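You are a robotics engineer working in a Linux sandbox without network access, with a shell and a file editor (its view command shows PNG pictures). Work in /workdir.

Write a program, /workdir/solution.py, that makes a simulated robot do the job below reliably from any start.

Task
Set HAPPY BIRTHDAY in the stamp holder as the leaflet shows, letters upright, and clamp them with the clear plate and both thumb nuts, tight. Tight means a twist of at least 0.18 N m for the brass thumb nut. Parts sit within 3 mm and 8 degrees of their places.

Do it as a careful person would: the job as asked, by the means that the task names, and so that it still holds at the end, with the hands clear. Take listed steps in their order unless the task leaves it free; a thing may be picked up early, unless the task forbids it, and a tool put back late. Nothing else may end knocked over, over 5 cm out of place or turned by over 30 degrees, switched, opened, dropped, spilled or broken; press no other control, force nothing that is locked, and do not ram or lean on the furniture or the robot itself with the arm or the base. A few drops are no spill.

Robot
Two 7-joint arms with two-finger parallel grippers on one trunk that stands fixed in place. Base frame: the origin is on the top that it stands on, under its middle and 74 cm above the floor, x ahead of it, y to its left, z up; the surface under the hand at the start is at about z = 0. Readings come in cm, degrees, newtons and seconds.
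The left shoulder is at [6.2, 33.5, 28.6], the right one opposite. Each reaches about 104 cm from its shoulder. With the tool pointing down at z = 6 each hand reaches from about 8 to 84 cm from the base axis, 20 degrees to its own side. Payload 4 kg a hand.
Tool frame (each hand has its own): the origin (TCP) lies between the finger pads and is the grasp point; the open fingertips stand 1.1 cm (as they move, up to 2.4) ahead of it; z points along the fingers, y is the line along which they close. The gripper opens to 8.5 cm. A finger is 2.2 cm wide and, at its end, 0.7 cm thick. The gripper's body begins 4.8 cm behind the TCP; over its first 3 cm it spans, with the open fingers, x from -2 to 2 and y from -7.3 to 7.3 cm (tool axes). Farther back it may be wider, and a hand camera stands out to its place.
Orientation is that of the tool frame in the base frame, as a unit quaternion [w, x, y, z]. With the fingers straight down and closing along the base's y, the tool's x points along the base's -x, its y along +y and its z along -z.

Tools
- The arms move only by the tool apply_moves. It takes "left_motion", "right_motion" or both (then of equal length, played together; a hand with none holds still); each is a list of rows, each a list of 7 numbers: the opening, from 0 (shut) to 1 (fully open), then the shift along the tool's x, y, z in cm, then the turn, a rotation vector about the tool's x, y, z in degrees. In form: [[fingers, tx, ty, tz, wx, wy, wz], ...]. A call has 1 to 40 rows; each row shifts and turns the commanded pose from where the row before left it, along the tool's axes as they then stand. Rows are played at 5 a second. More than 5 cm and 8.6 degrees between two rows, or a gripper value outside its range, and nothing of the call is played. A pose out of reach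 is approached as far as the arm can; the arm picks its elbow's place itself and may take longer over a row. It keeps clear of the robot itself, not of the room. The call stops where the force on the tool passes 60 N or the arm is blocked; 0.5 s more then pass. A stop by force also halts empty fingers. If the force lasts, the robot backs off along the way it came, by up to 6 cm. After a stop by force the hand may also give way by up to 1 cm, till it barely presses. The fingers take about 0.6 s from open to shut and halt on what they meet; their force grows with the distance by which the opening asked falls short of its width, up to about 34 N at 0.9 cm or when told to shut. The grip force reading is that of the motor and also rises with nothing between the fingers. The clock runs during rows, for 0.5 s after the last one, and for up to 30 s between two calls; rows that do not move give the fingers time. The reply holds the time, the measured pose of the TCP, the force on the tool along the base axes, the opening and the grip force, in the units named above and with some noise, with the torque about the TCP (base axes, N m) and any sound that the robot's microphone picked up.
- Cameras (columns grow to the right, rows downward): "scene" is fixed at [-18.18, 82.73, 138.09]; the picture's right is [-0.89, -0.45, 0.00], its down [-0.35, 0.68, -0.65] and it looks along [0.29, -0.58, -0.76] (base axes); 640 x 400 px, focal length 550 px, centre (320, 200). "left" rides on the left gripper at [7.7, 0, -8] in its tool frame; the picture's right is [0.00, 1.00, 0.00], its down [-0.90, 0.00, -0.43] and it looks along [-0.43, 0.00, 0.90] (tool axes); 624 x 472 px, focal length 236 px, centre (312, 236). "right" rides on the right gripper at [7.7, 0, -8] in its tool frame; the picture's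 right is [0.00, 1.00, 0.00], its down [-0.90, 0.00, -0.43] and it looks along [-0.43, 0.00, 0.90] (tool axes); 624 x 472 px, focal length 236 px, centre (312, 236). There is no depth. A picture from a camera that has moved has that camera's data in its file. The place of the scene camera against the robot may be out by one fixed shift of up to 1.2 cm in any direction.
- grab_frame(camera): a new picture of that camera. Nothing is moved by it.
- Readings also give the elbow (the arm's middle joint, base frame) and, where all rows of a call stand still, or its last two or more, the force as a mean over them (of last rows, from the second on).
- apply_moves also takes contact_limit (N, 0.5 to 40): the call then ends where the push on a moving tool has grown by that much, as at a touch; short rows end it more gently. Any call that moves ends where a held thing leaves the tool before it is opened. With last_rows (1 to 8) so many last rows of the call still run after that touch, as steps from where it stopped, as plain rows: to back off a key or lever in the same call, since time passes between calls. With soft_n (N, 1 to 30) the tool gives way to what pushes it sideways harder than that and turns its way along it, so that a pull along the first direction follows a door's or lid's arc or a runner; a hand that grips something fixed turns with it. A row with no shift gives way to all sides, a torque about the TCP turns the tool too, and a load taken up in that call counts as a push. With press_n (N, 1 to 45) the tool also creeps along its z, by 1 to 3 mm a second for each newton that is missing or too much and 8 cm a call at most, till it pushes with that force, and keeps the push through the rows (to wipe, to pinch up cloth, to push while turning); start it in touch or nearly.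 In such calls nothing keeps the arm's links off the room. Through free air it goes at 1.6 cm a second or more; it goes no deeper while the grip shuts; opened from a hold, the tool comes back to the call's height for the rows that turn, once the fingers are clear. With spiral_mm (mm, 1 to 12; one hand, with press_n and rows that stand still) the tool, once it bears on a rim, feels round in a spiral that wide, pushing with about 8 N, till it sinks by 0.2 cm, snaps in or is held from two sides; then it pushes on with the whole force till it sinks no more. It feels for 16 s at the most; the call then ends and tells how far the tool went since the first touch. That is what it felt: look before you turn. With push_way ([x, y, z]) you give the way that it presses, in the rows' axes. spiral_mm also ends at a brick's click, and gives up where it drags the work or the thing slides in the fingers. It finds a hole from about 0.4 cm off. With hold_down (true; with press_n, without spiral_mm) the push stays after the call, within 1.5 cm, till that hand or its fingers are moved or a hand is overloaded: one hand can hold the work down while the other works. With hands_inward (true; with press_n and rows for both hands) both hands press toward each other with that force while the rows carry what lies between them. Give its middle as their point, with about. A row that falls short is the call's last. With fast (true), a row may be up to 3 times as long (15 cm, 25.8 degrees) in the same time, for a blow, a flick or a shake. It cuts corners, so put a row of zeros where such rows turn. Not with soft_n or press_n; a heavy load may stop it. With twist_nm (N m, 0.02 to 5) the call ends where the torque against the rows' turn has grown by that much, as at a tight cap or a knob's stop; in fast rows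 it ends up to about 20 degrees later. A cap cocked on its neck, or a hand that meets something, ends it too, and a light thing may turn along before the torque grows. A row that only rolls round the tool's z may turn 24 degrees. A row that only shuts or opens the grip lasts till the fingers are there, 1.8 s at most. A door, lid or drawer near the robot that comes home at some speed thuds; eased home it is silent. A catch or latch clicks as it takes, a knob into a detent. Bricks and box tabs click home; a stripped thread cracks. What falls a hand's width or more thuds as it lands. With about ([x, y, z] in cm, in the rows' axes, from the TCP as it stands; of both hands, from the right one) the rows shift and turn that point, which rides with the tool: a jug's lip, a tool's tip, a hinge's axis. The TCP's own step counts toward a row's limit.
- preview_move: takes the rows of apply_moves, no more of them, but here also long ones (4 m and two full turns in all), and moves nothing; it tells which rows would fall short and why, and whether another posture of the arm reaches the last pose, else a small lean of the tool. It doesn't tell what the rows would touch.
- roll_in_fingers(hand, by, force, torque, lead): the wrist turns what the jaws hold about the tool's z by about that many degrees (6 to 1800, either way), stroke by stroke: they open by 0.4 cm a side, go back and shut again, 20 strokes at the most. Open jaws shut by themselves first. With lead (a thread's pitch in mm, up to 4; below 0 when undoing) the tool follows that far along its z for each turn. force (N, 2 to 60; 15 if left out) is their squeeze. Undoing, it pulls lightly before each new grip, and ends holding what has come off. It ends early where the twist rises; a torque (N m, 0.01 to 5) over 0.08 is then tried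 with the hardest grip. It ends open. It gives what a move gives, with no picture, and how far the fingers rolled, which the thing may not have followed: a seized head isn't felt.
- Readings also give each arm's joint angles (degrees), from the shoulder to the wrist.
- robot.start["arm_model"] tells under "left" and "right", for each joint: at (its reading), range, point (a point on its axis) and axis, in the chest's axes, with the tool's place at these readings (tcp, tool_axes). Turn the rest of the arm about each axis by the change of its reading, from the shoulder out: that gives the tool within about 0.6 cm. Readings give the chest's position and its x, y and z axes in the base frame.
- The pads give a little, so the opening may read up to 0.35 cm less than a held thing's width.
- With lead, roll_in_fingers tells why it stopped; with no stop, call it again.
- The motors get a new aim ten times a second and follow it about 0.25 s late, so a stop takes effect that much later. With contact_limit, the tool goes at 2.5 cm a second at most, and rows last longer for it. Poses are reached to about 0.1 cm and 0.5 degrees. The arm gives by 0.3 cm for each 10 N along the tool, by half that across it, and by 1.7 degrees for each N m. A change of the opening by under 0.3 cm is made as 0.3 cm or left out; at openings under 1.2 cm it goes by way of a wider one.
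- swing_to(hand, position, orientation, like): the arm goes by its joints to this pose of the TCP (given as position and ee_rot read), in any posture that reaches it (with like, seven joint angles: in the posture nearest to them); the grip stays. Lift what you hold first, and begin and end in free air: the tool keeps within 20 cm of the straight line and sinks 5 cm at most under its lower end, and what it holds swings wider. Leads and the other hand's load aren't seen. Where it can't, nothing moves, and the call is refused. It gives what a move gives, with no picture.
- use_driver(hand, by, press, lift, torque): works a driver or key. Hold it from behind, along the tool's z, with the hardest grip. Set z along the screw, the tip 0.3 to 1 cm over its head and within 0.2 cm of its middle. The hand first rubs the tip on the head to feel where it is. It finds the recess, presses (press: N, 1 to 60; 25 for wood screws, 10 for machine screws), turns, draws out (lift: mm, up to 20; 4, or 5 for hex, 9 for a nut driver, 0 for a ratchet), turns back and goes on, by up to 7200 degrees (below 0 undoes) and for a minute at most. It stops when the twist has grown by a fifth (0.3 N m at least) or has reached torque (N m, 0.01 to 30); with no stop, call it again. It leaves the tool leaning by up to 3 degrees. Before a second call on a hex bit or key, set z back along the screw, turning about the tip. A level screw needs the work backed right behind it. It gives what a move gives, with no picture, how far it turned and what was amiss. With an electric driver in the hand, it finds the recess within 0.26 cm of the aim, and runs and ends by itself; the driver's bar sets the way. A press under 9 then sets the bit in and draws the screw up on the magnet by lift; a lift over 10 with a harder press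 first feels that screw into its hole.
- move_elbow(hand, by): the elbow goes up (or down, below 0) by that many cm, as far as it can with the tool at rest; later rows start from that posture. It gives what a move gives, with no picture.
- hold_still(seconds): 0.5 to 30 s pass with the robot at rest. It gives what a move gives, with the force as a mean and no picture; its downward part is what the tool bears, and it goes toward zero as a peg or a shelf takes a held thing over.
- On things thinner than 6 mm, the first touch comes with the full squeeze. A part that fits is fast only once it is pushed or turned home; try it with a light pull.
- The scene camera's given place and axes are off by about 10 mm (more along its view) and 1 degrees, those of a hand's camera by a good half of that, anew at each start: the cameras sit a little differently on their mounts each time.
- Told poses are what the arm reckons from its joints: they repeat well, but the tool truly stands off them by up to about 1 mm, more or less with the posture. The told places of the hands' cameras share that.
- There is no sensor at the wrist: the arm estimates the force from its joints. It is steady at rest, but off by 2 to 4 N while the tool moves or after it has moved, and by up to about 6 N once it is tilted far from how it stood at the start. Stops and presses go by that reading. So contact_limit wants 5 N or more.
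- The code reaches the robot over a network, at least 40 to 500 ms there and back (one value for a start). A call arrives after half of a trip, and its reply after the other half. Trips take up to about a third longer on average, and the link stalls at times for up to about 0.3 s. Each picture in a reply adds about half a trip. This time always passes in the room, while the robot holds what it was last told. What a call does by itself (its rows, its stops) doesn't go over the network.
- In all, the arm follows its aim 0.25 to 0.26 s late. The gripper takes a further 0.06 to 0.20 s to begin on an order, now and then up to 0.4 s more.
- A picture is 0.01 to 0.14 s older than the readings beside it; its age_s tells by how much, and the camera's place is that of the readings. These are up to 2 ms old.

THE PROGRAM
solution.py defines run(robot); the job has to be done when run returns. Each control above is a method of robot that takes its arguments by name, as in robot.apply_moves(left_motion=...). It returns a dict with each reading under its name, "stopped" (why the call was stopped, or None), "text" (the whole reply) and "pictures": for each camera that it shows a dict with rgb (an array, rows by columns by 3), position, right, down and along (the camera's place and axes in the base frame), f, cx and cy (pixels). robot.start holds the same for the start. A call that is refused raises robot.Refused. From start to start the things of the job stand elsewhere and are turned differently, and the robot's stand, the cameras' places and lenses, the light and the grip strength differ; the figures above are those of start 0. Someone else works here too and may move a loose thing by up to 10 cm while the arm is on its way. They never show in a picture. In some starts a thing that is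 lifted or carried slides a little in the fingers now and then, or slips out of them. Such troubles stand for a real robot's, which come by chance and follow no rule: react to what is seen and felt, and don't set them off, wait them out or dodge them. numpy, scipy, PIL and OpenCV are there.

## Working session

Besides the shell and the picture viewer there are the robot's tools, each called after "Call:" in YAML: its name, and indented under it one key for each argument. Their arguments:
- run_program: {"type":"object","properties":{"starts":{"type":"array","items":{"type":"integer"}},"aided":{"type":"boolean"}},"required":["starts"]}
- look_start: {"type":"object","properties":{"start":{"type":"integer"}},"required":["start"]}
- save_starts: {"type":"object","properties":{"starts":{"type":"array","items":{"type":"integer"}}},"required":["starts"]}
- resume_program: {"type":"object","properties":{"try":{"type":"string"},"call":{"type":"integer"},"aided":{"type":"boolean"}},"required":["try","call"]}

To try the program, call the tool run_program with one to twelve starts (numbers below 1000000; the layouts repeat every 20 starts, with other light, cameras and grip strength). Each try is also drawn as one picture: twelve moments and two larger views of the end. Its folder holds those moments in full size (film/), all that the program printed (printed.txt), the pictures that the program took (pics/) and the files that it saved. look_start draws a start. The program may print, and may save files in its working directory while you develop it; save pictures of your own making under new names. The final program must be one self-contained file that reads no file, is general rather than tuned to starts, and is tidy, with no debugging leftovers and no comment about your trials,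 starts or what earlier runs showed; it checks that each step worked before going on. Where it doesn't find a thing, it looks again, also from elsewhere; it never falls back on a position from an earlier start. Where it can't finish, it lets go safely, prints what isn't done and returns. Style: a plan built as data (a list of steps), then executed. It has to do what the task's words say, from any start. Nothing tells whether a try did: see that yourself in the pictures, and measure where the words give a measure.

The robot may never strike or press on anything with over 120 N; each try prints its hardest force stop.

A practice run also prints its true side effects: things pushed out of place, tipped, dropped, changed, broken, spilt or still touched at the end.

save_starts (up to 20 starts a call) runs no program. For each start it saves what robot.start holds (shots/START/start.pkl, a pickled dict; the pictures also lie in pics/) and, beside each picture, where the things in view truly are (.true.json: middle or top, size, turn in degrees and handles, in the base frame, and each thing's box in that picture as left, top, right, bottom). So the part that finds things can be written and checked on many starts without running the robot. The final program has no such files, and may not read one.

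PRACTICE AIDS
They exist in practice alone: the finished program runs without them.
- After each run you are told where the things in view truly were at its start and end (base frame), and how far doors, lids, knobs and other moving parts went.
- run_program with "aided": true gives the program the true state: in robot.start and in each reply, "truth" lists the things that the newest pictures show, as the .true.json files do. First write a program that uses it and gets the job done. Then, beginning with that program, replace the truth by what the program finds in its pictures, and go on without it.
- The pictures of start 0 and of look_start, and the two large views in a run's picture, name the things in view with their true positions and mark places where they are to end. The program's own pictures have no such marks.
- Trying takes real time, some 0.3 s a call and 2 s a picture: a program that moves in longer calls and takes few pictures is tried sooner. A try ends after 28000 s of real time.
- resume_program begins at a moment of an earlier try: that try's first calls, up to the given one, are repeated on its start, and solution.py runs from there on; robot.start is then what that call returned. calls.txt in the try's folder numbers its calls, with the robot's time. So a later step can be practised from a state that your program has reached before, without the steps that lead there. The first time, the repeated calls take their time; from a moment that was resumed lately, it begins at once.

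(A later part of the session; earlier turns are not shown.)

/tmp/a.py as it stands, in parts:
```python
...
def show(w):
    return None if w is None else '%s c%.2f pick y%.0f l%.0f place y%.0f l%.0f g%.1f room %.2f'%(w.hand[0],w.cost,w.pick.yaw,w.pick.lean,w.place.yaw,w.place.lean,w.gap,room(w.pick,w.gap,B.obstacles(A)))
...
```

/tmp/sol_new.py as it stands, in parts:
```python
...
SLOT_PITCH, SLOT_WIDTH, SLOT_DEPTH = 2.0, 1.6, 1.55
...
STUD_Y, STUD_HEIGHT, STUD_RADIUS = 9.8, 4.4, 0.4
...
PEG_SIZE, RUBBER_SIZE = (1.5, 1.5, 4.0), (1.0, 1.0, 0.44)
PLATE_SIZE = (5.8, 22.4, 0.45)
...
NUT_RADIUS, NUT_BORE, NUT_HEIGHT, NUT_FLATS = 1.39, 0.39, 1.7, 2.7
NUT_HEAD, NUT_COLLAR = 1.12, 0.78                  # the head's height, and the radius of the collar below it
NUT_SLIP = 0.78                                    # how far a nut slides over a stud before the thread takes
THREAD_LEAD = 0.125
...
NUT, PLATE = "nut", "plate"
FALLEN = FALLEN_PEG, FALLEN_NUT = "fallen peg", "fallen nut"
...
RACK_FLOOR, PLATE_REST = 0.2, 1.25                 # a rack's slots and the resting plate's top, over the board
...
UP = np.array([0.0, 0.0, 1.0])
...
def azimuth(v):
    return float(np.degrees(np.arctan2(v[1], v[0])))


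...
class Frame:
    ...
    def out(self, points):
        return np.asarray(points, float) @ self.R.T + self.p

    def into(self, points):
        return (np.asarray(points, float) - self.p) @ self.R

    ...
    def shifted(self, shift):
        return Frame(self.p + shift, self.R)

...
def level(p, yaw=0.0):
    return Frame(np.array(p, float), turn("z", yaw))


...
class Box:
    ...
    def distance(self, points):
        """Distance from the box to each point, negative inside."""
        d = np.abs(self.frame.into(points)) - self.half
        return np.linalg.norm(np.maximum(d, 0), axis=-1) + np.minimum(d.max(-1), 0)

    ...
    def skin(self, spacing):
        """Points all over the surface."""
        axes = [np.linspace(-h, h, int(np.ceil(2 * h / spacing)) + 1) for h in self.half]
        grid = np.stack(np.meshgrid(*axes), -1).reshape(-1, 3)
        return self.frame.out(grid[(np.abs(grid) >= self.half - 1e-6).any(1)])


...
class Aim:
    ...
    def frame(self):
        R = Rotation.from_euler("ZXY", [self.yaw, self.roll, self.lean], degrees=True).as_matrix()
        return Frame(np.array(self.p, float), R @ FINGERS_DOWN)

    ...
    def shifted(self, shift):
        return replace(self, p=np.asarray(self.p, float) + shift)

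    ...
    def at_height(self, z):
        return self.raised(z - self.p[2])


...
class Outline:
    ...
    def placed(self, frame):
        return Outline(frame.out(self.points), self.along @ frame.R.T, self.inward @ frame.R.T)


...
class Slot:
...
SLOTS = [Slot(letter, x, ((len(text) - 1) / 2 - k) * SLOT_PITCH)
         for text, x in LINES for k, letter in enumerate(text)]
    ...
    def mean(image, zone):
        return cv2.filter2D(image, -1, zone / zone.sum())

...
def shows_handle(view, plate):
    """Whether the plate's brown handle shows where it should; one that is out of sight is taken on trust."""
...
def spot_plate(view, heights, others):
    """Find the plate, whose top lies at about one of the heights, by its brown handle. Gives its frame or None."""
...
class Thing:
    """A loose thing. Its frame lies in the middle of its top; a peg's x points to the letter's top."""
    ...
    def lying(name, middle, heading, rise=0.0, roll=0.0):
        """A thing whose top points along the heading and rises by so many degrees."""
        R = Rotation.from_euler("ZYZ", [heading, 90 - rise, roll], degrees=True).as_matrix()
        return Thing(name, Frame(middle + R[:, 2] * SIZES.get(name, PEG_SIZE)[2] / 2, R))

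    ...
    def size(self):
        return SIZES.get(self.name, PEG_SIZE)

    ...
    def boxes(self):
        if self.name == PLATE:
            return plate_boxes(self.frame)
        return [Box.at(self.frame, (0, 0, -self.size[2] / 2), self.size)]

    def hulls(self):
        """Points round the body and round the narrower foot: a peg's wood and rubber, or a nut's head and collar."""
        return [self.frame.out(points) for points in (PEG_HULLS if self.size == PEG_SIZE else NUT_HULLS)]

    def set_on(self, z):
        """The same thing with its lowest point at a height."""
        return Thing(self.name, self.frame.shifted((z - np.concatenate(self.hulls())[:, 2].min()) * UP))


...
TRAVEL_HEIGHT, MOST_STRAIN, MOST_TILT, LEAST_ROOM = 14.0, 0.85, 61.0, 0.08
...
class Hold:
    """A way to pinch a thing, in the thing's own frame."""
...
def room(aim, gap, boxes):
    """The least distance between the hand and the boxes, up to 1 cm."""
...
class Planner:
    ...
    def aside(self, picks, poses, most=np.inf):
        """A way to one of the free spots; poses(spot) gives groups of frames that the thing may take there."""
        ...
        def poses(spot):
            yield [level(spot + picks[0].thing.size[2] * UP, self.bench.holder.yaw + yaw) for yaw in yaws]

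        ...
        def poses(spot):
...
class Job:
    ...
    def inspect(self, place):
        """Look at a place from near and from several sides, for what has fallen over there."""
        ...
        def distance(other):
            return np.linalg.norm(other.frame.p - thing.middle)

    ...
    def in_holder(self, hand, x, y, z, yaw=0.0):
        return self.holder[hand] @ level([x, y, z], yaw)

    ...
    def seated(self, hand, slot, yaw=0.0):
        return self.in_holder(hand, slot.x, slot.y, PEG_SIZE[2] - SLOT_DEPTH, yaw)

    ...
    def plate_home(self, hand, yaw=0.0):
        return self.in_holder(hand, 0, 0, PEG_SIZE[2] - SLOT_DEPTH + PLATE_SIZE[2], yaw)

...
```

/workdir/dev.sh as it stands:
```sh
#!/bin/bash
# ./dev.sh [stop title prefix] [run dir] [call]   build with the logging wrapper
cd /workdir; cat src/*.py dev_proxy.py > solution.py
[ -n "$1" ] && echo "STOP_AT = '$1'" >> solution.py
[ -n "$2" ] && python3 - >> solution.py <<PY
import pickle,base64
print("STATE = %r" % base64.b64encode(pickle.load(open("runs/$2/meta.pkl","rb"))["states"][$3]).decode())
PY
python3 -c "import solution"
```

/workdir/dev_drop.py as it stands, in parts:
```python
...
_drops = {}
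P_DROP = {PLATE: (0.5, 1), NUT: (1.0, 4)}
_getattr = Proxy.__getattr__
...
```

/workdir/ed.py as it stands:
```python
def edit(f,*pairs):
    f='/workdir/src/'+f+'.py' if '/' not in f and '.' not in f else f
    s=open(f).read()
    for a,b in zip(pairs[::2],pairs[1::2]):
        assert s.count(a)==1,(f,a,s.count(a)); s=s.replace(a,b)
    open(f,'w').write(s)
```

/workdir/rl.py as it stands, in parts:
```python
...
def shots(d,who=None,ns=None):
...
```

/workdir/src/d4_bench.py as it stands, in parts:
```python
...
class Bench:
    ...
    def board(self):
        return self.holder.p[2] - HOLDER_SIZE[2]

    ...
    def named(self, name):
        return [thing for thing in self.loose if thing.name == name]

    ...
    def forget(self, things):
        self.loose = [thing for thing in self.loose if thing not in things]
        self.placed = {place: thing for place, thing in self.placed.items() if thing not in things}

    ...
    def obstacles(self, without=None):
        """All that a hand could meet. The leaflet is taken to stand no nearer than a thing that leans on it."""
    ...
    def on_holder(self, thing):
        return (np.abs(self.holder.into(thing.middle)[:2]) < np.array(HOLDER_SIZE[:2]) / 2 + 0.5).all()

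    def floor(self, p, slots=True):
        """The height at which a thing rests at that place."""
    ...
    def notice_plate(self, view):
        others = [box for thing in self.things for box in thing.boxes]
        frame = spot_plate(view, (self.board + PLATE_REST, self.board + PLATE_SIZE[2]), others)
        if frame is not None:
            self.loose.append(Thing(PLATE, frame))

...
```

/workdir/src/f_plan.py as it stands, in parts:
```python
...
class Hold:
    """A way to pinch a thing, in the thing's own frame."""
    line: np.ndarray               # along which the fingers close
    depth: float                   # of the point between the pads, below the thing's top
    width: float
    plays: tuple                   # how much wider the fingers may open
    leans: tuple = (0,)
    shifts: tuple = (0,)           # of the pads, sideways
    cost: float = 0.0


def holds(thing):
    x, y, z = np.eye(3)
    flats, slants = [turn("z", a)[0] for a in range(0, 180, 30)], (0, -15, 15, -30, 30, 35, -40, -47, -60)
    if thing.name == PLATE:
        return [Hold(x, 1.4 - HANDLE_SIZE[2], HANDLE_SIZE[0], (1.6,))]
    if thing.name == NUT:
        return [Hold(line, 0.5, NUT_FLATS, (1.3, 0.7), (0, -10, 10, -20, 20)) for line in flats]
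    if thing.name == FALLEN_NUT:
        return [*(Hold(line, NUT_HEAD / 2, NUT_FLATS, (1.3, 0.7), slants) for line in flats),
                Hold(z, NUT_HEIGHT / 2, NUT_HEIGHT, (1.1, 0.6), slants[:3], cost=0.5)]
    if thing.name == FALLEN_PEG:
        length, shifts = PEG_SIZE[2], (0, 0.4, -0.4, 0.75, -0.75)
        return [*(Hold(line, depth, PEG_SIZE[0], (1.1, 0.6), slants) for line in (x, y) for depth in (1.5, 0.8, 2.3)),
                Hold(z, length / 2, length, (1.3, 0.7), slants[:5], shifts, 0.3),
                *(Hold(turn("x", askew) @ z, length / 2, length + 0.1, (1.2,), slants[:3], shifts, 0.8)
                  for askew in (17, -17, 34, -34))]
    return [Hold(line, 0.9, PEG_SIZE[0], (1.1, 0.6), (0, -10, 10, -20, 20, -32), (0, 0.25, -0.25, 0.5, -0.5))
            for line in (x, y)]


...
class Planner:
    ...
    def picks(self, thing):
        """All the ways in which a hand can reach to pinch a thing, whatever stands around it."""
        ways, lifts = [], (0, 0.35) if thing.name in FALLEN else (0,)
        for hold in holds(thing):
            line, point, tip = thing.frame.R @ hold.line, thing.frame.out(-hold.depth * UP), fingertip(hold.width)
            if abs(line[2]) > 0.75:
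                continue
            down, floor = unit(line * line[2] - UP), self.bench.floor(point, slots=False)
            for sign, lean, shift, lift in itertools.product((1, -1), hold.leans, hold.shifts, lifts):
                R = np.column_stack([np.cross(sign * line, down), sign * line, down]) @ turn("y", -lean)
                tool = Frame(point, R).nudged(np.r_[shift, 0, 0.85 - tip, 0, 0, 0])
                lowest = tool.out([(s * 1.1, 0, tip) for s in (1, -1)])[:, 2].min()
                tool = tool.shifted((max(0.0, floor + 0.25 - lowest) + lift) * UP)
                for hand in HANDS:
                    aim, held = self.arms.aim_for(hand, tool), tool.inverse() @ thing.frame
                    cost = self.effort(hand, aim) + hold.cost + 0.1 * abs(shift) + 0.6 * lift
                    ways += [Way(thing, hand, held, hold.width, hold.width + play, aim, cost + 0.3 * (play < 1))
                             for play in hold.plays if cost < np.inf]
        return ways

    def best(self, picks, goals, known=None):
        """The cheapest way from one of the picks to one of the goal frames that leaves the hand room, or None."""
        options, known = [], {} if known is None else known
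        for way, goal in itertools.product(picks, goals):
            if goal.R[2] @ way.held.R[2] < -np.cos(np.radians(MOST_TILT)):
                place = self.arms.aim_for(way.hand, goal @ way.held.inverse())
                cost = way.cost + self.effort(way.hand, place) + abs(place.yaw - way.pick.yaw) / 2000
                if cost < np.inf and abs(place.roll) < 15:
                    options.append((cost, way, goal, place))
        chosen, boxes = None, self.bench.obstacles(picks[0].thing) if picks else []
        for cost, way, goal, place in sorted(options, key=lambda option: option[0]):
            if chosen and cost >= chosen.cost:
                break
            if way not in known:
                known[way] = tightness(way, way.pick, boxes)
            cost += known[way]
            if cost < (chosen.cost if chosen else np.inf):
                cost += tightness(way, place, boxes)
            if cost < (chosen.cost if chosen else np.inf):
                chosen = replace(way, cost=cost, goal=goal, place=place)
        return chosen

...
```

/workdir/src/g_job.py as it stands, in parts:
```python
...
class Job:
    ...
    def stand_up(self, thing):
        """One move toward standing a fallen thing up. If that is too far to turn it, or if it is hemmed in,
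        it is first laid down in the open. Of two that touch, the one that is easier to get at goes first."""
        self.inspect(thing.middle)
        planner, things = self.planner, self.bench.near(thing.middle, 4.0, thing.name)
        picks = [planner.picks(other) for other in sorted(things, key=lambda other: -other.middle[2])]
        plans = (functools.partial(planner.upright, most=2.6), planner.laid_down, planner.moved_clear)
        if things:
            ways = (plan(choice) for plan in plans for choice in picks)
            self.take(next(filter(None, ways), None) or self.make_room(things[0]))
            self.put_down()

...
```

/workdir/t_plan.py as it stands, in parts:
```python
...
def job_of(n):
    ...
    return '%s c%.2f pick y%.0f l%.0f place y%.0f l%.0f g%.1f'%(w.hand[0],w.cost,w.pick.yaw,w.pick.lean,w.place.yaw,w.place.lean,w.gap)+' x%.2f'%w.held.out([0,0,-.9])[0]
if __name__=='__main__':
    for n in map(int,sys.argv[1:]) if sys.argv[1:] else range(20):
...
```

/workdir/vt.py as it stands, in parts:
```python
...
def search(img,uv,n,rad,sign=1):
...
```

```bash
cd /workdir && cat > t_cov.py <<'E'
"""planner coverage: random fallen things"""
from t_plan import *
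from multiprocessing import Pool
import io,contextlib
def chain(J,thing):
    B,P=J.bench,J.planner; out=[]
    for k in range(4):
        picks=P.picks(thing)
        for nm,plan in (('up',functools.partial(P.upright,most=2.6)),('down',P.laid_down),('clear',P.moved_clear)):
            w=plan(picks)
            if w: break
        if not w: return False,out+['NONE']
        out.append('%s%s%.1f'%(nm,w.hand[0],w.cost))
        if nm=='up': return True,out
        B.forget([thing]); thing=Thing(thing.name,w.goal).set_on(B.board); B.loose.append(thing)
    return False,out
def one(seed):
    rng=np.random.default_rng(seed); n=seed%20
    with contextlib.redirect_stdout(io.StringIO()): J=job_of(n)
    B=J.bench; B.leaflet_reach={1:22,-1:22}
    kind=FALLEN_NUT if rng.random()<0.35 else FALLEN_PEG
    k=13 if kind==FALLEN_NUT else rng.integers(0,13)
    for slot in SLOTS[:k+(k<13)]:
        p=B.named(slot.letter)
        if p: B.forget([p[0]])
        if SLOTS.index(slot)<k: B.placed[slot]=Thing(slot.letter,J.seated('left',slot))
    if kind==FALLEN_NUT:
        B.forget(B.named(PLATE)+B.named(NUT)[:1]); B.placed[PLATE]=Thing(PLATE,J.plate_home('left'))
    while 1:
        q=np.array([rng.uniform(-14,27),rng.uniform(-43,43),0]); p=B.holder.out(q)
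        rise=rng.choice([43,0,-90]) if kind==FALLEN_NUT else 0
        t=Thing.lying(kind,p,rng.uniform(0,360),rise,0).set_on(B.floor(p,slots=False))
        pts=np.concatenate(t.hulls()); 
        if min(b.distance(np.r_[pts,t.boxes[0].skin(0.5)*0.9+0.1*t.middle]+0.02*UP).min() for b in B.obstacles())>0: break
    B.loose.append(t); t0=time.time(); ok,out=chain(J,t)
    return ok,'%d L%d H%s k%d %s r%d at %s hd%d: %s %.0fs'%(seed,n,B.holder.p[:2].round(),k,kind.split()[1],rise,B.holder.into(t.middle+3.2*UP).round(1),azimuth(t.frame.R[:,2]),' '.join(out),time.time()-t0),kind,time.time()-t0
if __name__=='__main__':
    a,b=map(int,sys.argv[1:3]); R=[]
    with Pool(2) as p:
        for r in p.imap(one,range(a,b)):
            R.append(r)
            if not r[0] or len(sys.argv)>3 or r[3]>20: print('ok ' if r[0] else 'NO ',r[1],flush=True)
    for kind in FALLEN: print(kind,sum(r[0] for r in R if r[2]==kind),sum(r[2]==kind for r in R),'mean %.1fs'%np.mean([r[3] for r in R if r[2]==kind]))
E
cat dl.py | head -8; export OMP_NUM_THREADS=1; time timeout 570 python3 t_cov.py 0 60 v
```

```text
import pickle,glob,sys,os,time
from PIL import Image
exec(''.join(open(f).read() for f in sorted(glob.glob('/workdir/src/*.py'))))
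def load(d,tags=None):
    o=pickle.load(open(d if d.endswith('pkl') else f'/workdir/data/{d}.pkl','rb'))
    vs=[View(h,p,g,Frame(*m)) for t,h,p,g,m in o['views'] if not tags or t in tags]
    return vs,Frame(*o['holder']['left']),o['truth']
ALL=sorted(os.path.basename(f)[:-4] for f in glob.glob('/workdir/data/*.pkl'))
ok  0 L0 H[27. -7.] k6 peg r0 at [-12.3 -41.6   0.8] hd-67: downr0.8 upr1.1 1s
NO  1 L1 H[22. -7.] k9 peg r0 at [-8.1 38.6  2.3] hd112: NONE 49s
NO  2 L2 H[27.  3.] k13 nut r0 at [ 3.7 14.6  2.8] hd152: clearr1.4 clearl0.3 clearl0.3 clearl0.3 279s
NO  3 L3 H[22.  8.] k13 nut r-90 at [-4.3 25.9  2.4] hd33: clearl0.6 clearl0.3 clearl0.3 clearl0.3 241s
ok  4 L4 H[22. -2.] k11 peg r0 at [ 26.  -36.    0.8] hd-141: upr1.4 0s
ok  5 L5 H[27.  8.] k0 peg r0 at [ 1.7 -7.9  4. ] hd16: upr1.1 1s
ok  6 L6 H[27.  3.] k6 peg r0 at [11.9 15.   2.3] hd118: upr2.6 1s
ok  7 L7 H[22. -2.] k8 peg r0 at [ 17.8 -23.6   2.3] hd108: upr1.2 1s
NO  8 L8 H[22.  3.] k13 nut r-90 at [-9.6 -1.8  2.4] hd92: clearr1.1 clearl0.2 clearl0.2 clearl0.2 237s
ok  9 L9 H[22. -2.] k12 peg r0 at [10.7 23.9  2.2] hd-102: downl1.3 upl1.1 3s
ok  10 L10 H[27.  3.] k3 peg r0 at [ 20.  -30.2   2.3] hd-175: downr0.3 upr1.1 2s
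NO  11 L11 H[22. -2.] k13 nut r-90 at [6.5 8.7 2.4] hd53: clearr0.3 clearl0.2 clearl0.2 clearl0.2 226s
real	9m30.010s
user	0m0.307s
sys	0m0.036s
```

```bash
cd /workdir && python3 - <<'E'
from ed import edit
edit('f_plan','''    cost: float = 0.0


def holds''','''    cost: float = 0.0
    overlap: float = 0.85          # how far the fingertips reach past that point


def holds''',
'''        return [*(Hold(line, NUT_HEAD / 2, NUT_FLATS, (1.3, 0.7), slants) for line in flats),
''','''        lines = [line for line in flats if abs(thing.frame.R[2] @ line) < 0.3]
        return [*(Hold(line, NUT_HEAD / 2, NUT_FLATS, (1.3, 0.7), slants, cost=0.85 - overlap, overlap=overlap)
                  for line in lines for overlap in (0.85, 0.25)),
''',
'Hold(z, length / 2, length, (1.3, 0.7), slants[:5], shifts, 0.3)','Hold(z, length / 2, length, (1.3, 0.7), slants[:8], shifts, 0.3)',
'np.r_[shift, 0, 0.85 - tip, 0, 0, 0]','np.r_[shift, 0, hold.overlap - tip, 0, 0, 0]',
'''    def best(self, picks, goals, known=None):
''','''    def open_picks(self, thing):
        """Those of the picks for which there is room."""
        boxes = self.bench.obstacles(thing)
        return [way for way in self.picks(thing) if room(way.pick, way.gap, boxes) >= LEAST_ROOM]

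    def best(self, picks, goals, known=None):
''')
edit('g_job','picks = [planner.picks(other) for other in sorted','picks = [planner.open_picks(other) for other in sorted')
edit('t_cov.py','picks=P.picks(thing)','picks=P.open_picks(thing)')
E
cat > t_cov2.py <<'E'
from t_cov import *
J=job_of(2); B=J.bench; P=J.planner; B.leaflet_reach={1:22,-1:22}
B.loose=[t for t in B.loose if t.name in 'EKN']
p=B.holder.out([15,20,0])
for hd in (90,-90,0,180):
  for rise in (0,43,-90):
    t=Thing.lying(FALLEN_NUT,p,hd,rise,0).set_on(B.board); B.loose.append(t); t0=time.time()
    picks=P.open_picks(t); t1=time.time()
    goals=[level([*p[:2],B.board+NUT_HEIGHT],y) for y in range(0,360,30)]
    w=P.best(picks,goals); t2=time.time()
    w2=P.best(picks,[g.shifted(0.4*UP) for g in goals])
    print(hd,rise,len(picks),'%.1f %.1f'%(t1-t0,t2-t1),w and show(w),'|',w2 and show(w2)); B.forget([t])
E
export OMP_NUM_THREADS=1; time python3 t_cov2.py
```

```text
90 0 130 0.2 0.7 l c2.70 pick y90 l35 place y90 l-55 g4.0 x-0.28 | l c1.72 pick y90 l35 place y90 l-55 g4.0 x-0.28
90 43 128 0.3 0.2 l c0.71 pick y90 l35 place y60 l-12 g4.0 x0.25 | l c0.55 pick y90 l35 place y60 l-12 g4.0 x0.25
90 -90 456 1.0 0.0 None | None
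-90 0 136 0.2 0.9 l c2.06 pick y90 l-60 place y90 l30 g4.0 x-0.13 | l c1.72 pick y90 l-60 place y90 l30 g4.0 x-0.38
-90 43 132 0.3 0.2 l c0.77 pick y-90 l35 place y60 l-12 g4.0 x0.25 | l c0.61 pick y-90 l35 place y60 l-12 g4.0 x0.25
-90 -90 456 1.0 0.0 None | None
0 0 32 0.1 0.0 None | None
0 43 8 0.1 0.1 l c1.92 pick y0 l-0 place y-120 l-47 g4.0 x-0.25 | l c1.38 pick y0 l-0 place y90 l-47 g4.0 x-0.25
0 -90 456 1.0 0.0 None | None
180 0 40 0.1 0.0 None | None
180 43 14 0.1 0.2 None | None
180 -90 456 0.9 0.0 None | None
real	0m9.439s
user	0m9.329s
sys	0m0.060s
```

```bash
cd /workdir && python3 - <<'E'
from ed import edit
edit('f_plan','''        def poses(spot):
            yield [level(spot + picks[0].thing.size[2] * UP, self.bench.holder.yaw + yaw) for yaw in yaws]

        return self.aside(picks, poses, most) if picks else None
''','''        return self.aside(picks, lambda spot: [self.stood(picks[0].thing, spot, yaws)], most) if picks else None
''',
'''    def upright(self''','''    def stood(self, thing, spot, yaws):
        """Frames in which a thing stands on a spot. Slanting fingers leave a nut a little over the board."""
        top = spot + (thing.size[2] + 0.4 * (thing.name == FALLEN_NUT)) * UP
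        return [level(top, self.bench.holder.yaw + yaw) for yaw in yaws]

    def upright(self''',
'''self.best(self.picks(thing), [level(spot + thing.size[2] * UP, a) for a in range(0, 360, 45)])''','''self.best(self.picks(thing), self.stood(thing, spot, range(0, 360, 45)))''')
E
export OMP_NUM_THREADS=1; time timeout 570 python3 t_cov.py 0 60 v
```

```text
ok  0 L0 H[27. -7.] k6 peg r0 at [-12.3 -41.6   0.8] hd-67: downr0.8 upr1.1 2s
ok  1 L1 H[22. -7.] k9 peg r0 at [-8.1 38.6  2.3] hd112: downl2.1 upl1.7 4s
ok  2 L2 H[27.  3.] k13 nut r0 at [ 3.7 14.6  2.8] hd152: downl1.3 upl1.7 2s
ok  3 L3 H[22.  8.] k13 nut r-90 at [-4.3 25.9  2.4] hd33: downl2.2 upl1.7 3s
ok  4 L4 H[22. -2.] k11 peg r0 at [ 26.  -36.    0.8] hd-141: upr1.4 2s
ok  5 L5 H[27.  8.] k0 peg r0 at [ 1.7 -7.9  4. ] hd16: upr1.1 2s
ok  6 L6 H[27.  3.] k6 peg r0 at [11.9 15.   2.3] hd118: upr2.6 3s
ok  7 L7 H[22. -2.] k8 peg r0 at [ 17.8 -23.6   2.3] hd108: upr1.2 1s
ok  8 L8 H[22.  3.] k13 nut r-90 at [-9.6 -1.8  2.4] hd92: clearr1.1 downl2.0 upl1.7 63s
ok  9 L9 H[22. -2.] k12 peg r0 at [10.7 23.9  2.2] hd-102: downl1.3 upl1.1 4s
ok  10 L10 H[27.  3.] k3 peg r0 at [ 20.  -30.2   2.3] hd-175: downr0.3 upr1.1 4s
ok  11 L11 H[22. -2.] k13 nut r-90 at [6.5 8.7 2.4] hd53: downl2.5 upr1.8 6s
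ok  12 L12 H[32. -2.] k13 nut r-90 at [-6.3 14.7  2.4] hd-19: downl2.2 upl1.6 5s
ok  13 L13 H[22.  3.] k10 peg r0 at [ 19.3 -20.5   2.3] hd27: downr1.3 upr1.1 5s
ok  14 L14 H[27.  3.] k8 peg r0 at [14.8 31.   2.3] hd-129: upl1.4 1s
ok  15 L15 H[27. -7.] k9 peg r0 at [  0.1 -39.1   2.3] hd-154: downr0.4 upr1.2 2s
ok  16 L16 H[32.  3.] k10 peg r0 at [-13.1  32.2   0.8] hd-52: upl1.5 0s
ok  17 L17 H[32. -7.] k1 peg r0 at [ 1.8 -6.2  4. ] hd-139: downr0.4 upr1.0 10s
ok  18 L18 H[27.  3.] k2 peg r0 at [ -2.5 -35.9   2.3] hd-10: upr1.2 0s
ok  19 L19 H[ 32. -12.] k4 peg r0 at [ -2.8 -37.8   2.3] hd111: downr0.3 upr1.0 5s
NO  20 L0 H[27. -7.] k13 nut r0 at [-11.1 -34.5   1.3] hd-4: NONE 0s
ok  21 L1 H[22. -7.] k5 peg r0 at [ 15.1 -35.3   2.3] hd-132: upr1.7 1s
ok  22 L2 H[27.  3.] k8 peg r0 at [26.5 30.2  0.8] hd-58: downl0.5 upl1.0 4s
ok  23 L3 H[22.  8.] k5 peg r0 at [ -8.7 -33.2   2.3] hd-124: downr0.6 upr1.2 2s
ok  24 L4 H[22. -2.] k13 nut r-90 at [ 24.7 -40.3   0.9] hd-70: downr3.0 upr1.8 4s
ok  25 L5 H[27.  8.] k13 nut r0 at [-14.  -24.4   1.3] hd0: upr2.1 0s
ok  26 L6 H[27.  3.] k7 peg r0 at [ 0.  39.8  2.3] hd-172: downl0.4 upl1.1 2s
ok  27 L7 H[22. -2.] k2 peg r0 at [ -9.  -15.2   2.3] hd-24: upl1.3 1s
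ok  28 L8 H[22.  3.] k2 peg r0 at [19.5 27.2  2.3] hd26: upl1.8 1s
ok  29 L9 H[22. -2.] k13 nut r0 at [6.8 1.7 2.8] hd46: upr1.8 2s
ok  30 L10 H[27.  3.] k13 nut r0 at [  3.6 -35.1   2.8] hd-78: upr2.3 0s
NO  31 L11 H[22. -2.] k6 peg r0 at [-12.4 -38.6   0.8] hd63: NONE 0s
ok  32 L12 H[32. -2.] k13 nut r0 at [20.  -3.5  2.8] hd-164: upl1.5 1s
ok  33 L13 H[22.  3.] k4 peg r0 at [-5.7  1.4  2.3] hd87: downl2.2 upl1.1 4s
ok  34 L14 H[27.  3.] k13 nut r0 at [18.3 32.7  2.8] hd-36: downl0.3 upl1.7 6s
ok  35 L15 H[27. -7.] k13 nut r-90 at [-14.   -4.    0.9] hd-33: downr3.1 upr1.7 5s
ok  36 L16 H[32.  3.] k13 nut r-90 at [ 2.3 33.9  2.4] hd-114: downl2.2 upl1.7 4s
ok  37 L17 H[32. -7.] k8 peg r0 at [ 4.5 41.3  0.8] hd23: downl1.7 upl1.4 5s
ok  38 L18 H[27.  3.] k4 peg r0 at [15.5 11.6  2.3] hd-24: downl1.9 upl1.1 5s
ok  39 L19 H[ 32. -12.] k3 peg r0 at [ -8.4 -16.7   2.3] hd-151: downr0.8 upl0.7 4s
ok  40 L0 H[27. -7.] k0 peg r0 at [ 24.6 -37.9   0.8] hd-111: upr2.3 1s
ok  41 L1 H[22. -7.] k10 peg r0 at [-8.8 28.1  2.3] hd-54: upl1.3 0s
ok  42 L2 H[27.  3.] k8 peg r0 at [21.2 17.   2.3] hd33: downl0.5 upl1.0 4s
NO  43 L3 H[22.  8.] k5 peg r0 at [-13.2  29.2   0.8] hd-148: NONE 0s
ok  44 L4 H[22. -2.] k13 nut r-90 at [ 21.1 -29.    2.4] hd121: downr1.8 upr1.7 4s
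ok  45 L5 H[27.  8.] k9 peg r0 at [ 2.8 14.7  2.3] hd-134: downr2.1 upr1.0 11s
ok  46 L6 H[27.  3.] k2 peg r0 at [-2.8 10.5  4. ] hd-23: downr0.8 upl1.7 9s
ok  47 L7 H[22. -2.] k7 peg r0 at [  5.1 -34.1   2.3] hd-11: downr2.0 upr1.2 4s
ok  48 L8 H[22.  3.] k6 peg r0 at [ 17.6 -24.9   2.3] hd37: downr0.6 upr1.1 3s
ok  49 L9 H[22. -2.] k11 peg r0 at [ 2.1 10.6  4. ] hd-123: downl1.2 upl1.1 5s
ok  50 L10 H[27.  3.] k9 peg r0 at [ 12.5 -37.4   2.3] hd-159: downr0.4 upr1.2 3s
ok  51 L11 H[22. -2.] k12 peg r0 at [ -3.5 -23.9   2.2] hd-76: downr1.3 upr1.1 3s
ok  52 L12 H[32. -2.] k3 peg r0 at [  7.3 -42.5   0.8] hd-161: downr0.5 upr1.0 3s
ok  53 L13 H[22.  3.] k13 nut r0 at [ 15.5 -14.5   2.8] hd37: downr0.3 upr1.7 5s
ok  54 L14 H[27.  3.] k13 nut r-90 at [  7.3 -36.1   2.4] hd31: downr2.2 upr2.1 4s
ok  55 L15 H[27. -7.] k9 peg r0 at [ -5.  -23.2   2.3] hd177: downr0.5 upr1.2 2s
ok  56 L16 H[32.  3.] k5 peg r0 at [ -5.8 -18.4   2.3] hd-102: downr0.4 upr1.0 3s
ok  57 L17 H[32. -7.] k10 peg r0 at [ 20.5 -13.7   2.3] hd141: upr1.2 3s
ok  58 L18 H[27.  3.] k13 nut r0 at [ 7.6 36.6  2.8] hd97: upl1.7 0s
ok  59 L19 H[ 32. -12.] k9 peg r0 at [ -9.2 -10.5   2.3] hd67: upl1.3 2s
fallen peg 40 42 mean 3.2s
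fallen nut 17 18 mean 6.4s
real	2m5.067s
user	4m7.695s
sys	0m0.110s
```

```bash
cd /workdir && python3 - <<'E'
from ed import edit
edit('d4_bench','''        frame = spot_plate(view, (self.board + PLATE_REST, self.board + PLATE_SIZE[2]), others)
''','''        heights = self.board + PLATE_REST, self.board + PLATE_SIZE[2], self.holder.p[2] + PLATE_HEIGHT
        frame = spot_plate(view, heights, others)
''')
edit('a_geom','''PLATE_HOLE = 0.5
''','''PLATE_HEIGHT = PEG_SIZE[2] - SLOT_DEPTH + PLATE_SIZE[2]          # of its top over the holder, when it lies on the pegs
PLATE_HOLE = 0.5
''','''(STUD_HEIGHT - NUT_SLIP - (PEG_SIZE[2] - SLOT_DEPTH + PLATE_SIZE[2])) / THREAD_LEAD''','''(STUD_HEIGHT - NUT_SLIP - PLATE_HEIGHT) / THREAD_LEAD''')
edit('g_job','self.in_holder(hand, 0, 0, PEG_SIZE[2] - SLOT_DEPTH + PLATE_SIZE[2], yaw)','self.in_holder(hand, 0, 0, PLATE_HEIGHT, yaw)')
E
grep -h "DROP plate" runs/023*/log.txt
cat > t_pl2.py <<'E'
from rl import *
for d in sorted(glob.glob('runs/023*')):
    d=os.path.basename(d); L=open('runs/'+d+'/log.txt').read()
    m=re.search(r'(\d+) DROP plate',L)
    if not m: continue
    for s in shots(d):
        if int(m.group(1))<s.n<int(m.group(1))+60 and 'look_from' in s.who:
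            B=s.bench; B.forget(B.named(PLATE)); t0=time.time(); B.notice_plate(s.view); P=B.named(PLATE)
            T=[t for t in s.truth if 'plate' in t['name']]
            print(d,s.n,s.who[-30:],'%.1fs'%(time.time()-t0),P and (P[0].frame.p.round(2),round(P[0].frame.yaw,1),round(P[0].frame.tilt,1)),T and (T[0]['centre'],T[0]['yaw'],T[0]['tilt']))
E
export OMP_NUM_THREADS=1; python3 t_pl2.py
```

```text
459 DROP plate at [11, 0, 11] -> [('plate', [11.5, 0.1, 3.9], 0)]
340 DROP plate at [0, 0, 9] -> [('plate', [0.1, -0.0, 7.3], 0)]
677 DROP plate at [8, 0, 11] -> [('plate', [11.5, 0.3, 3.9], 0)]
023_start6002 463 look<look_from<inspect<recover 0.1s (array([38.39,  3.23,  2.81]), 1.3, 0.0) ([38.5, 3.2, 4.0], -89.0, 0)
023_start6002 466 look<look_from<inspect<recover 0.1s (array([38.45,  3.22,  2.81]), 1.3, 0.0) ([38.5, 3.2, 4.0], -89.0, 0)
023_start6002 469 look<look_from<inspect<recover 0.1s (array([38.44,  3.2 ,  2.81]), 1.4, 0.0) ([38.5, 3.2, 4.0], -89.0, 0)
023_start6002 472 ook_from<survey<find<lay_plate 0.1s (array([38.43,  3.2 ,  2.81]), 1.3, 0.0) ([38.5, 3.2, 4.0], -89.0, 0)
023_start6002 475 ook_from<survey<find<lay_plate 0.3s (array([38.44,  3.22,  2.78]), 1.3, 1.1) ([38.5, 3.2, 4.0], -89.0, 0)
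023_start6002 478 ook_from<survey<find<lay_plate 0.5s [] ([38.5, 3.2, 4.0], -89.0, 0)
023_start6002 481 ook_from<survey<find<lay_plate 0.4s [] ([38.5, 3.2, 4.0], -89.0, 0)
023_start6002 484 ook_from<survey<find<lay_plate 0.1s [] ([38.5, 3.2, 4.0], -89.0, 0)
023_start6002 511 look<look_from<inspect<recover 0.5s [] ([26.9, 2.9, 7.3], -90.0, 0)
023_start6002 514 look<look_from<inspect<recover 0.4s [] ([26.9, 2.9, 7.3], -90.0, 0)
023_start6002 517 look<look_from<inspect<recover 0.5s [] ([26.9, 2.9, 7.3], -90.0, 0)
023_start6003 343 look<look_from<inspect<recover 0.4s [] ([22.0, 8.0, 7.3], -90.0, 0)
023_start6003 346 look<look_from<inspect<recover 0.4s [] ([22.0, 8.0, 7.3], -90.0, 0)
023_start6003 349 look<look_from<inspect<recover 0.3s [] ([22.0, 8.0, 7.3], -90.0, 0)
023_start6003 352 ook_from<survey<find<lay_plate 0.4s [] ([22.0, 8.0, 7.3], -90.0, 0)
023_start6003 355 ook_from<survey<find<lay_plate 0.4s [] ([22.0, 8.0, 7.3], -90.0, 0)
023_start6003 358 ook_from<survey<find<lay_plate 0.5s [] ([22.0, 8.0, 7.3], -90.0, 0)
023_start6003 361 ook_from<survey<find<lay_plate 0.4s [] ([22.0, 8.0, 7.3], -90.0, 0)
023_start6003 364 ook_from<survey<find<lay_plate 0.1s [] ([22.0, 8.0, 7.3], -90.0, 0)
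023_start6003 368 ook_from<survey<find<lay_plate 0.4s [] ([22.0, 8.0, 7.3], -90.0, 0)
023_start6003 371 ook_from<survey<find<lay_plate 0.4s [] ([22.0, 8.0, 7.3], -90.0, 0)
023_start6003 374 ook_from<survey<find<lay_plate 0.5s [] ([22.0, 8.0, 7.3], -90.0, 0)
023_start6003 377 ook_from<survey<find<lay_plate 0.4s [] ([22.0, 8.0, 7.3], -90.0, 0)
023_start6003 380 ook_from<survey<find<lay_plate 0.1s [] ([22.0, 8.0, 7.3], -90.0, 0)
023_start6003 385 ook_from<survey<find<lay_plate 0.1s [] ([22.0, 8.0, 7.3], -90.0, 0)
023_start6003 388 ook_from<survey<find<lay_plate 0.1s [] ([22.0, 8.0, 7.3], -90.0, 0)
023_start6003 391 ook_from<survey<find<lay_plate 0.1s [] ([22.0, 8.0, 7.3], -90.0, 0)
023_start6003 394 ook_from<survey<find<lay_plate 0.1s [] ([22.0, 8.0, 7.3], -90.0, 0)
023_start6003 397 ook_from<survey<find<lay_plate 0.1s [] ([22.0, 8.0, 7.3], -90.0, 0)
023_start6008 680 look<look_from<inspect<recover 0.1s (array([33.51,  3.29,  2.81]), 0.5, 0.0) ([33.5, 3.3, 4.0], -90.0, 0)
023_start6008 683 look<look_from<inspect<recover 0.1s (array([33.54,  3.26,  2.81]), 0.5, 0.0) ([33.5, 3.3, 4.0], -90.0, 0)
023_start6008 686 look<look_from<inspect<recover 0.1s (array([33.55,  3.26,  2.81]), 0.5, 0.0) ([33.5, 3.3, 4.0], -90.0, 0)
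023_start6008 689 ook_from<survey<find<lay_plate 0.1s (array([33.54,  3.28,  2.81]), 0.5, 0.0) ([33.5, 3.3, 4.0], -90.0, 0)
023_start6008 692 ook_from<survey<find<lay_plate 0.4s [] ([33.5, 3.3, 4.0], -90.0, 0)
023_start6008 695 ook_from<survey<find<lay_plate 0.5s [] ([33.5, 3.3, 4.0], -90.0, 0)
023_start6008 698 ook_from<survey<find<lay_plate 0.4s [] ([33.5, 3.3, 4.0], -90.0, 0)
023_start6008 701 ook_from<survey<find<lay_plate 0.1s [] ([33.5, 3.3, 4.0], -90.0, 0)
023_start6008 728 look<look_from<inspect<recover 0.4s [] ([21.9, 2.9, 7.3], -90.0, 0)
023_start6008 731 look<look_from<inspect<recover 0.4s [] ([21.9, 2.9, 7.3], -90.0, 0)
023_start6008 734 look<look_from<inspect<recover 0.3s [] ([21.9, 2.9, 7.3], -90.0, 0)
```

```bash
cd /workdir && python3 - <<'E'
from ed import edit
edit('d4_bench','''        heights = self.board + PLATE_REST, self.board + PLATE_SIZE[2], self.holder.p[2] + PLATE_HEIGHT
        frame = spot_plate(view, heights, others)
''','''        frame = spot_plate(view, (self.board + PLATE_REST, self.board + PLATE_SIZE[2]), others)
''')
edit('g_job','''        if thing.name == PLATE:
            thing.frame, share''','''        if thing.name == PLATE and self.bench.on_holder(thing):
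            return shows_handle(view, thing.frame)
        if thing.name == PLATE:
            thing.frame, share''',
'''        elif way is not None:
            self.load = None
            self.inspect(arms.aim[way.hand].at_height(self.bench.board + 1).p)
''','''        elif way is not None:
            self.load, place = None, arms.aim[way.hand].at_height(self.bench.board + 1).p
            if way.thing.name == PLATE and np.linalg.norm((place - self.bench.holder.p)[:2]) < 1.0:
                self.bench.loose.append(Thing(PLATE, self.plate_home(way.hand)))          # straight over the studs
            else:
                self.inspect(place)
''')
E
grep -n "shows_handle" src/*.py; cat t_st.py | head -40
```

```text
src/d2_parts.py:60:def shows_handle(view, plate):
src/g_job.py:173:            return shows_handle(view, thing.frame)
src/g_job.py:419:        if not shows_handle(self.arms.look(way.hand), goal):
from rl import *
def state(r,n=None):
    M=pickle.load(open(f'runs/{r}/meta.pkl','rb'))
    n=n or max(M['states'])
    return loads(M['states'][n])[2]
def tell(job):
    B=job.bench
    print('  ',[(t.name,B.holder.into(t.boxes[0].frame.p+3.2*UP).round(1).tolist(),round(t.frame.tilt)) for t in B.loose if t.name in (*FALLEN,NUT,PLATE) or B.on_holder(t)],[k for k in B.placed if not isinstance(k,Slot)])
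def blockers(job,thing,top=4):
    B,P=job.bench,job.planner; boxes=B.obstacles(thing); res=[]
    near=[(k,b) for k,b in enumerate(boxes) if b.distance(thing.frame.p)<12]
    for w in P.picks(thing):
        res.append((round(float(room(w.pick,w.gap,boxes)),2),w))
    for r,w in sorted(res,key=lambda r:-r[0])[:top]:
        k,b=min(near,key=lambda kb:room(w.pick,w.gap,[kb[1]]))
        print('    room',r,w.hand,'y%d l%d r%d w%.1f g%.1f c%.2f'%(w.pick.yaw,w.pick.lean,w.pick.roll,w.width,w.gap,w.cost),'by',B.holder.into(b.frame.p).round(1),(2*b.half).round(1))
    print('    picks',len(res))
if __name__=='__main__':
    for r in sys.argv[1:]:
        j=state(r); print(r); tell(j)
        for t in j.bench.loose:
            if t.name in FALLEN or (t.name==NUT and PLATE in j.bench.placed): blockers(j,t,2)
```

```bash
cd /workdir && sed -i "s/^SEED, P_PEG = .*/SEED, P_PEG = 'b', 0.25/; s/P_DROP = {PLATE: (0.5, 1), NUT: (1.0, 4)}/P_DROP = {PLATE: (0.25, 1), NUT: (0.8, 4)}/" dev_drop.py && ./dev.sh && cat dev_drop.py >> solution.py && python3 -c "import solution"
```

```text
(no output)
```

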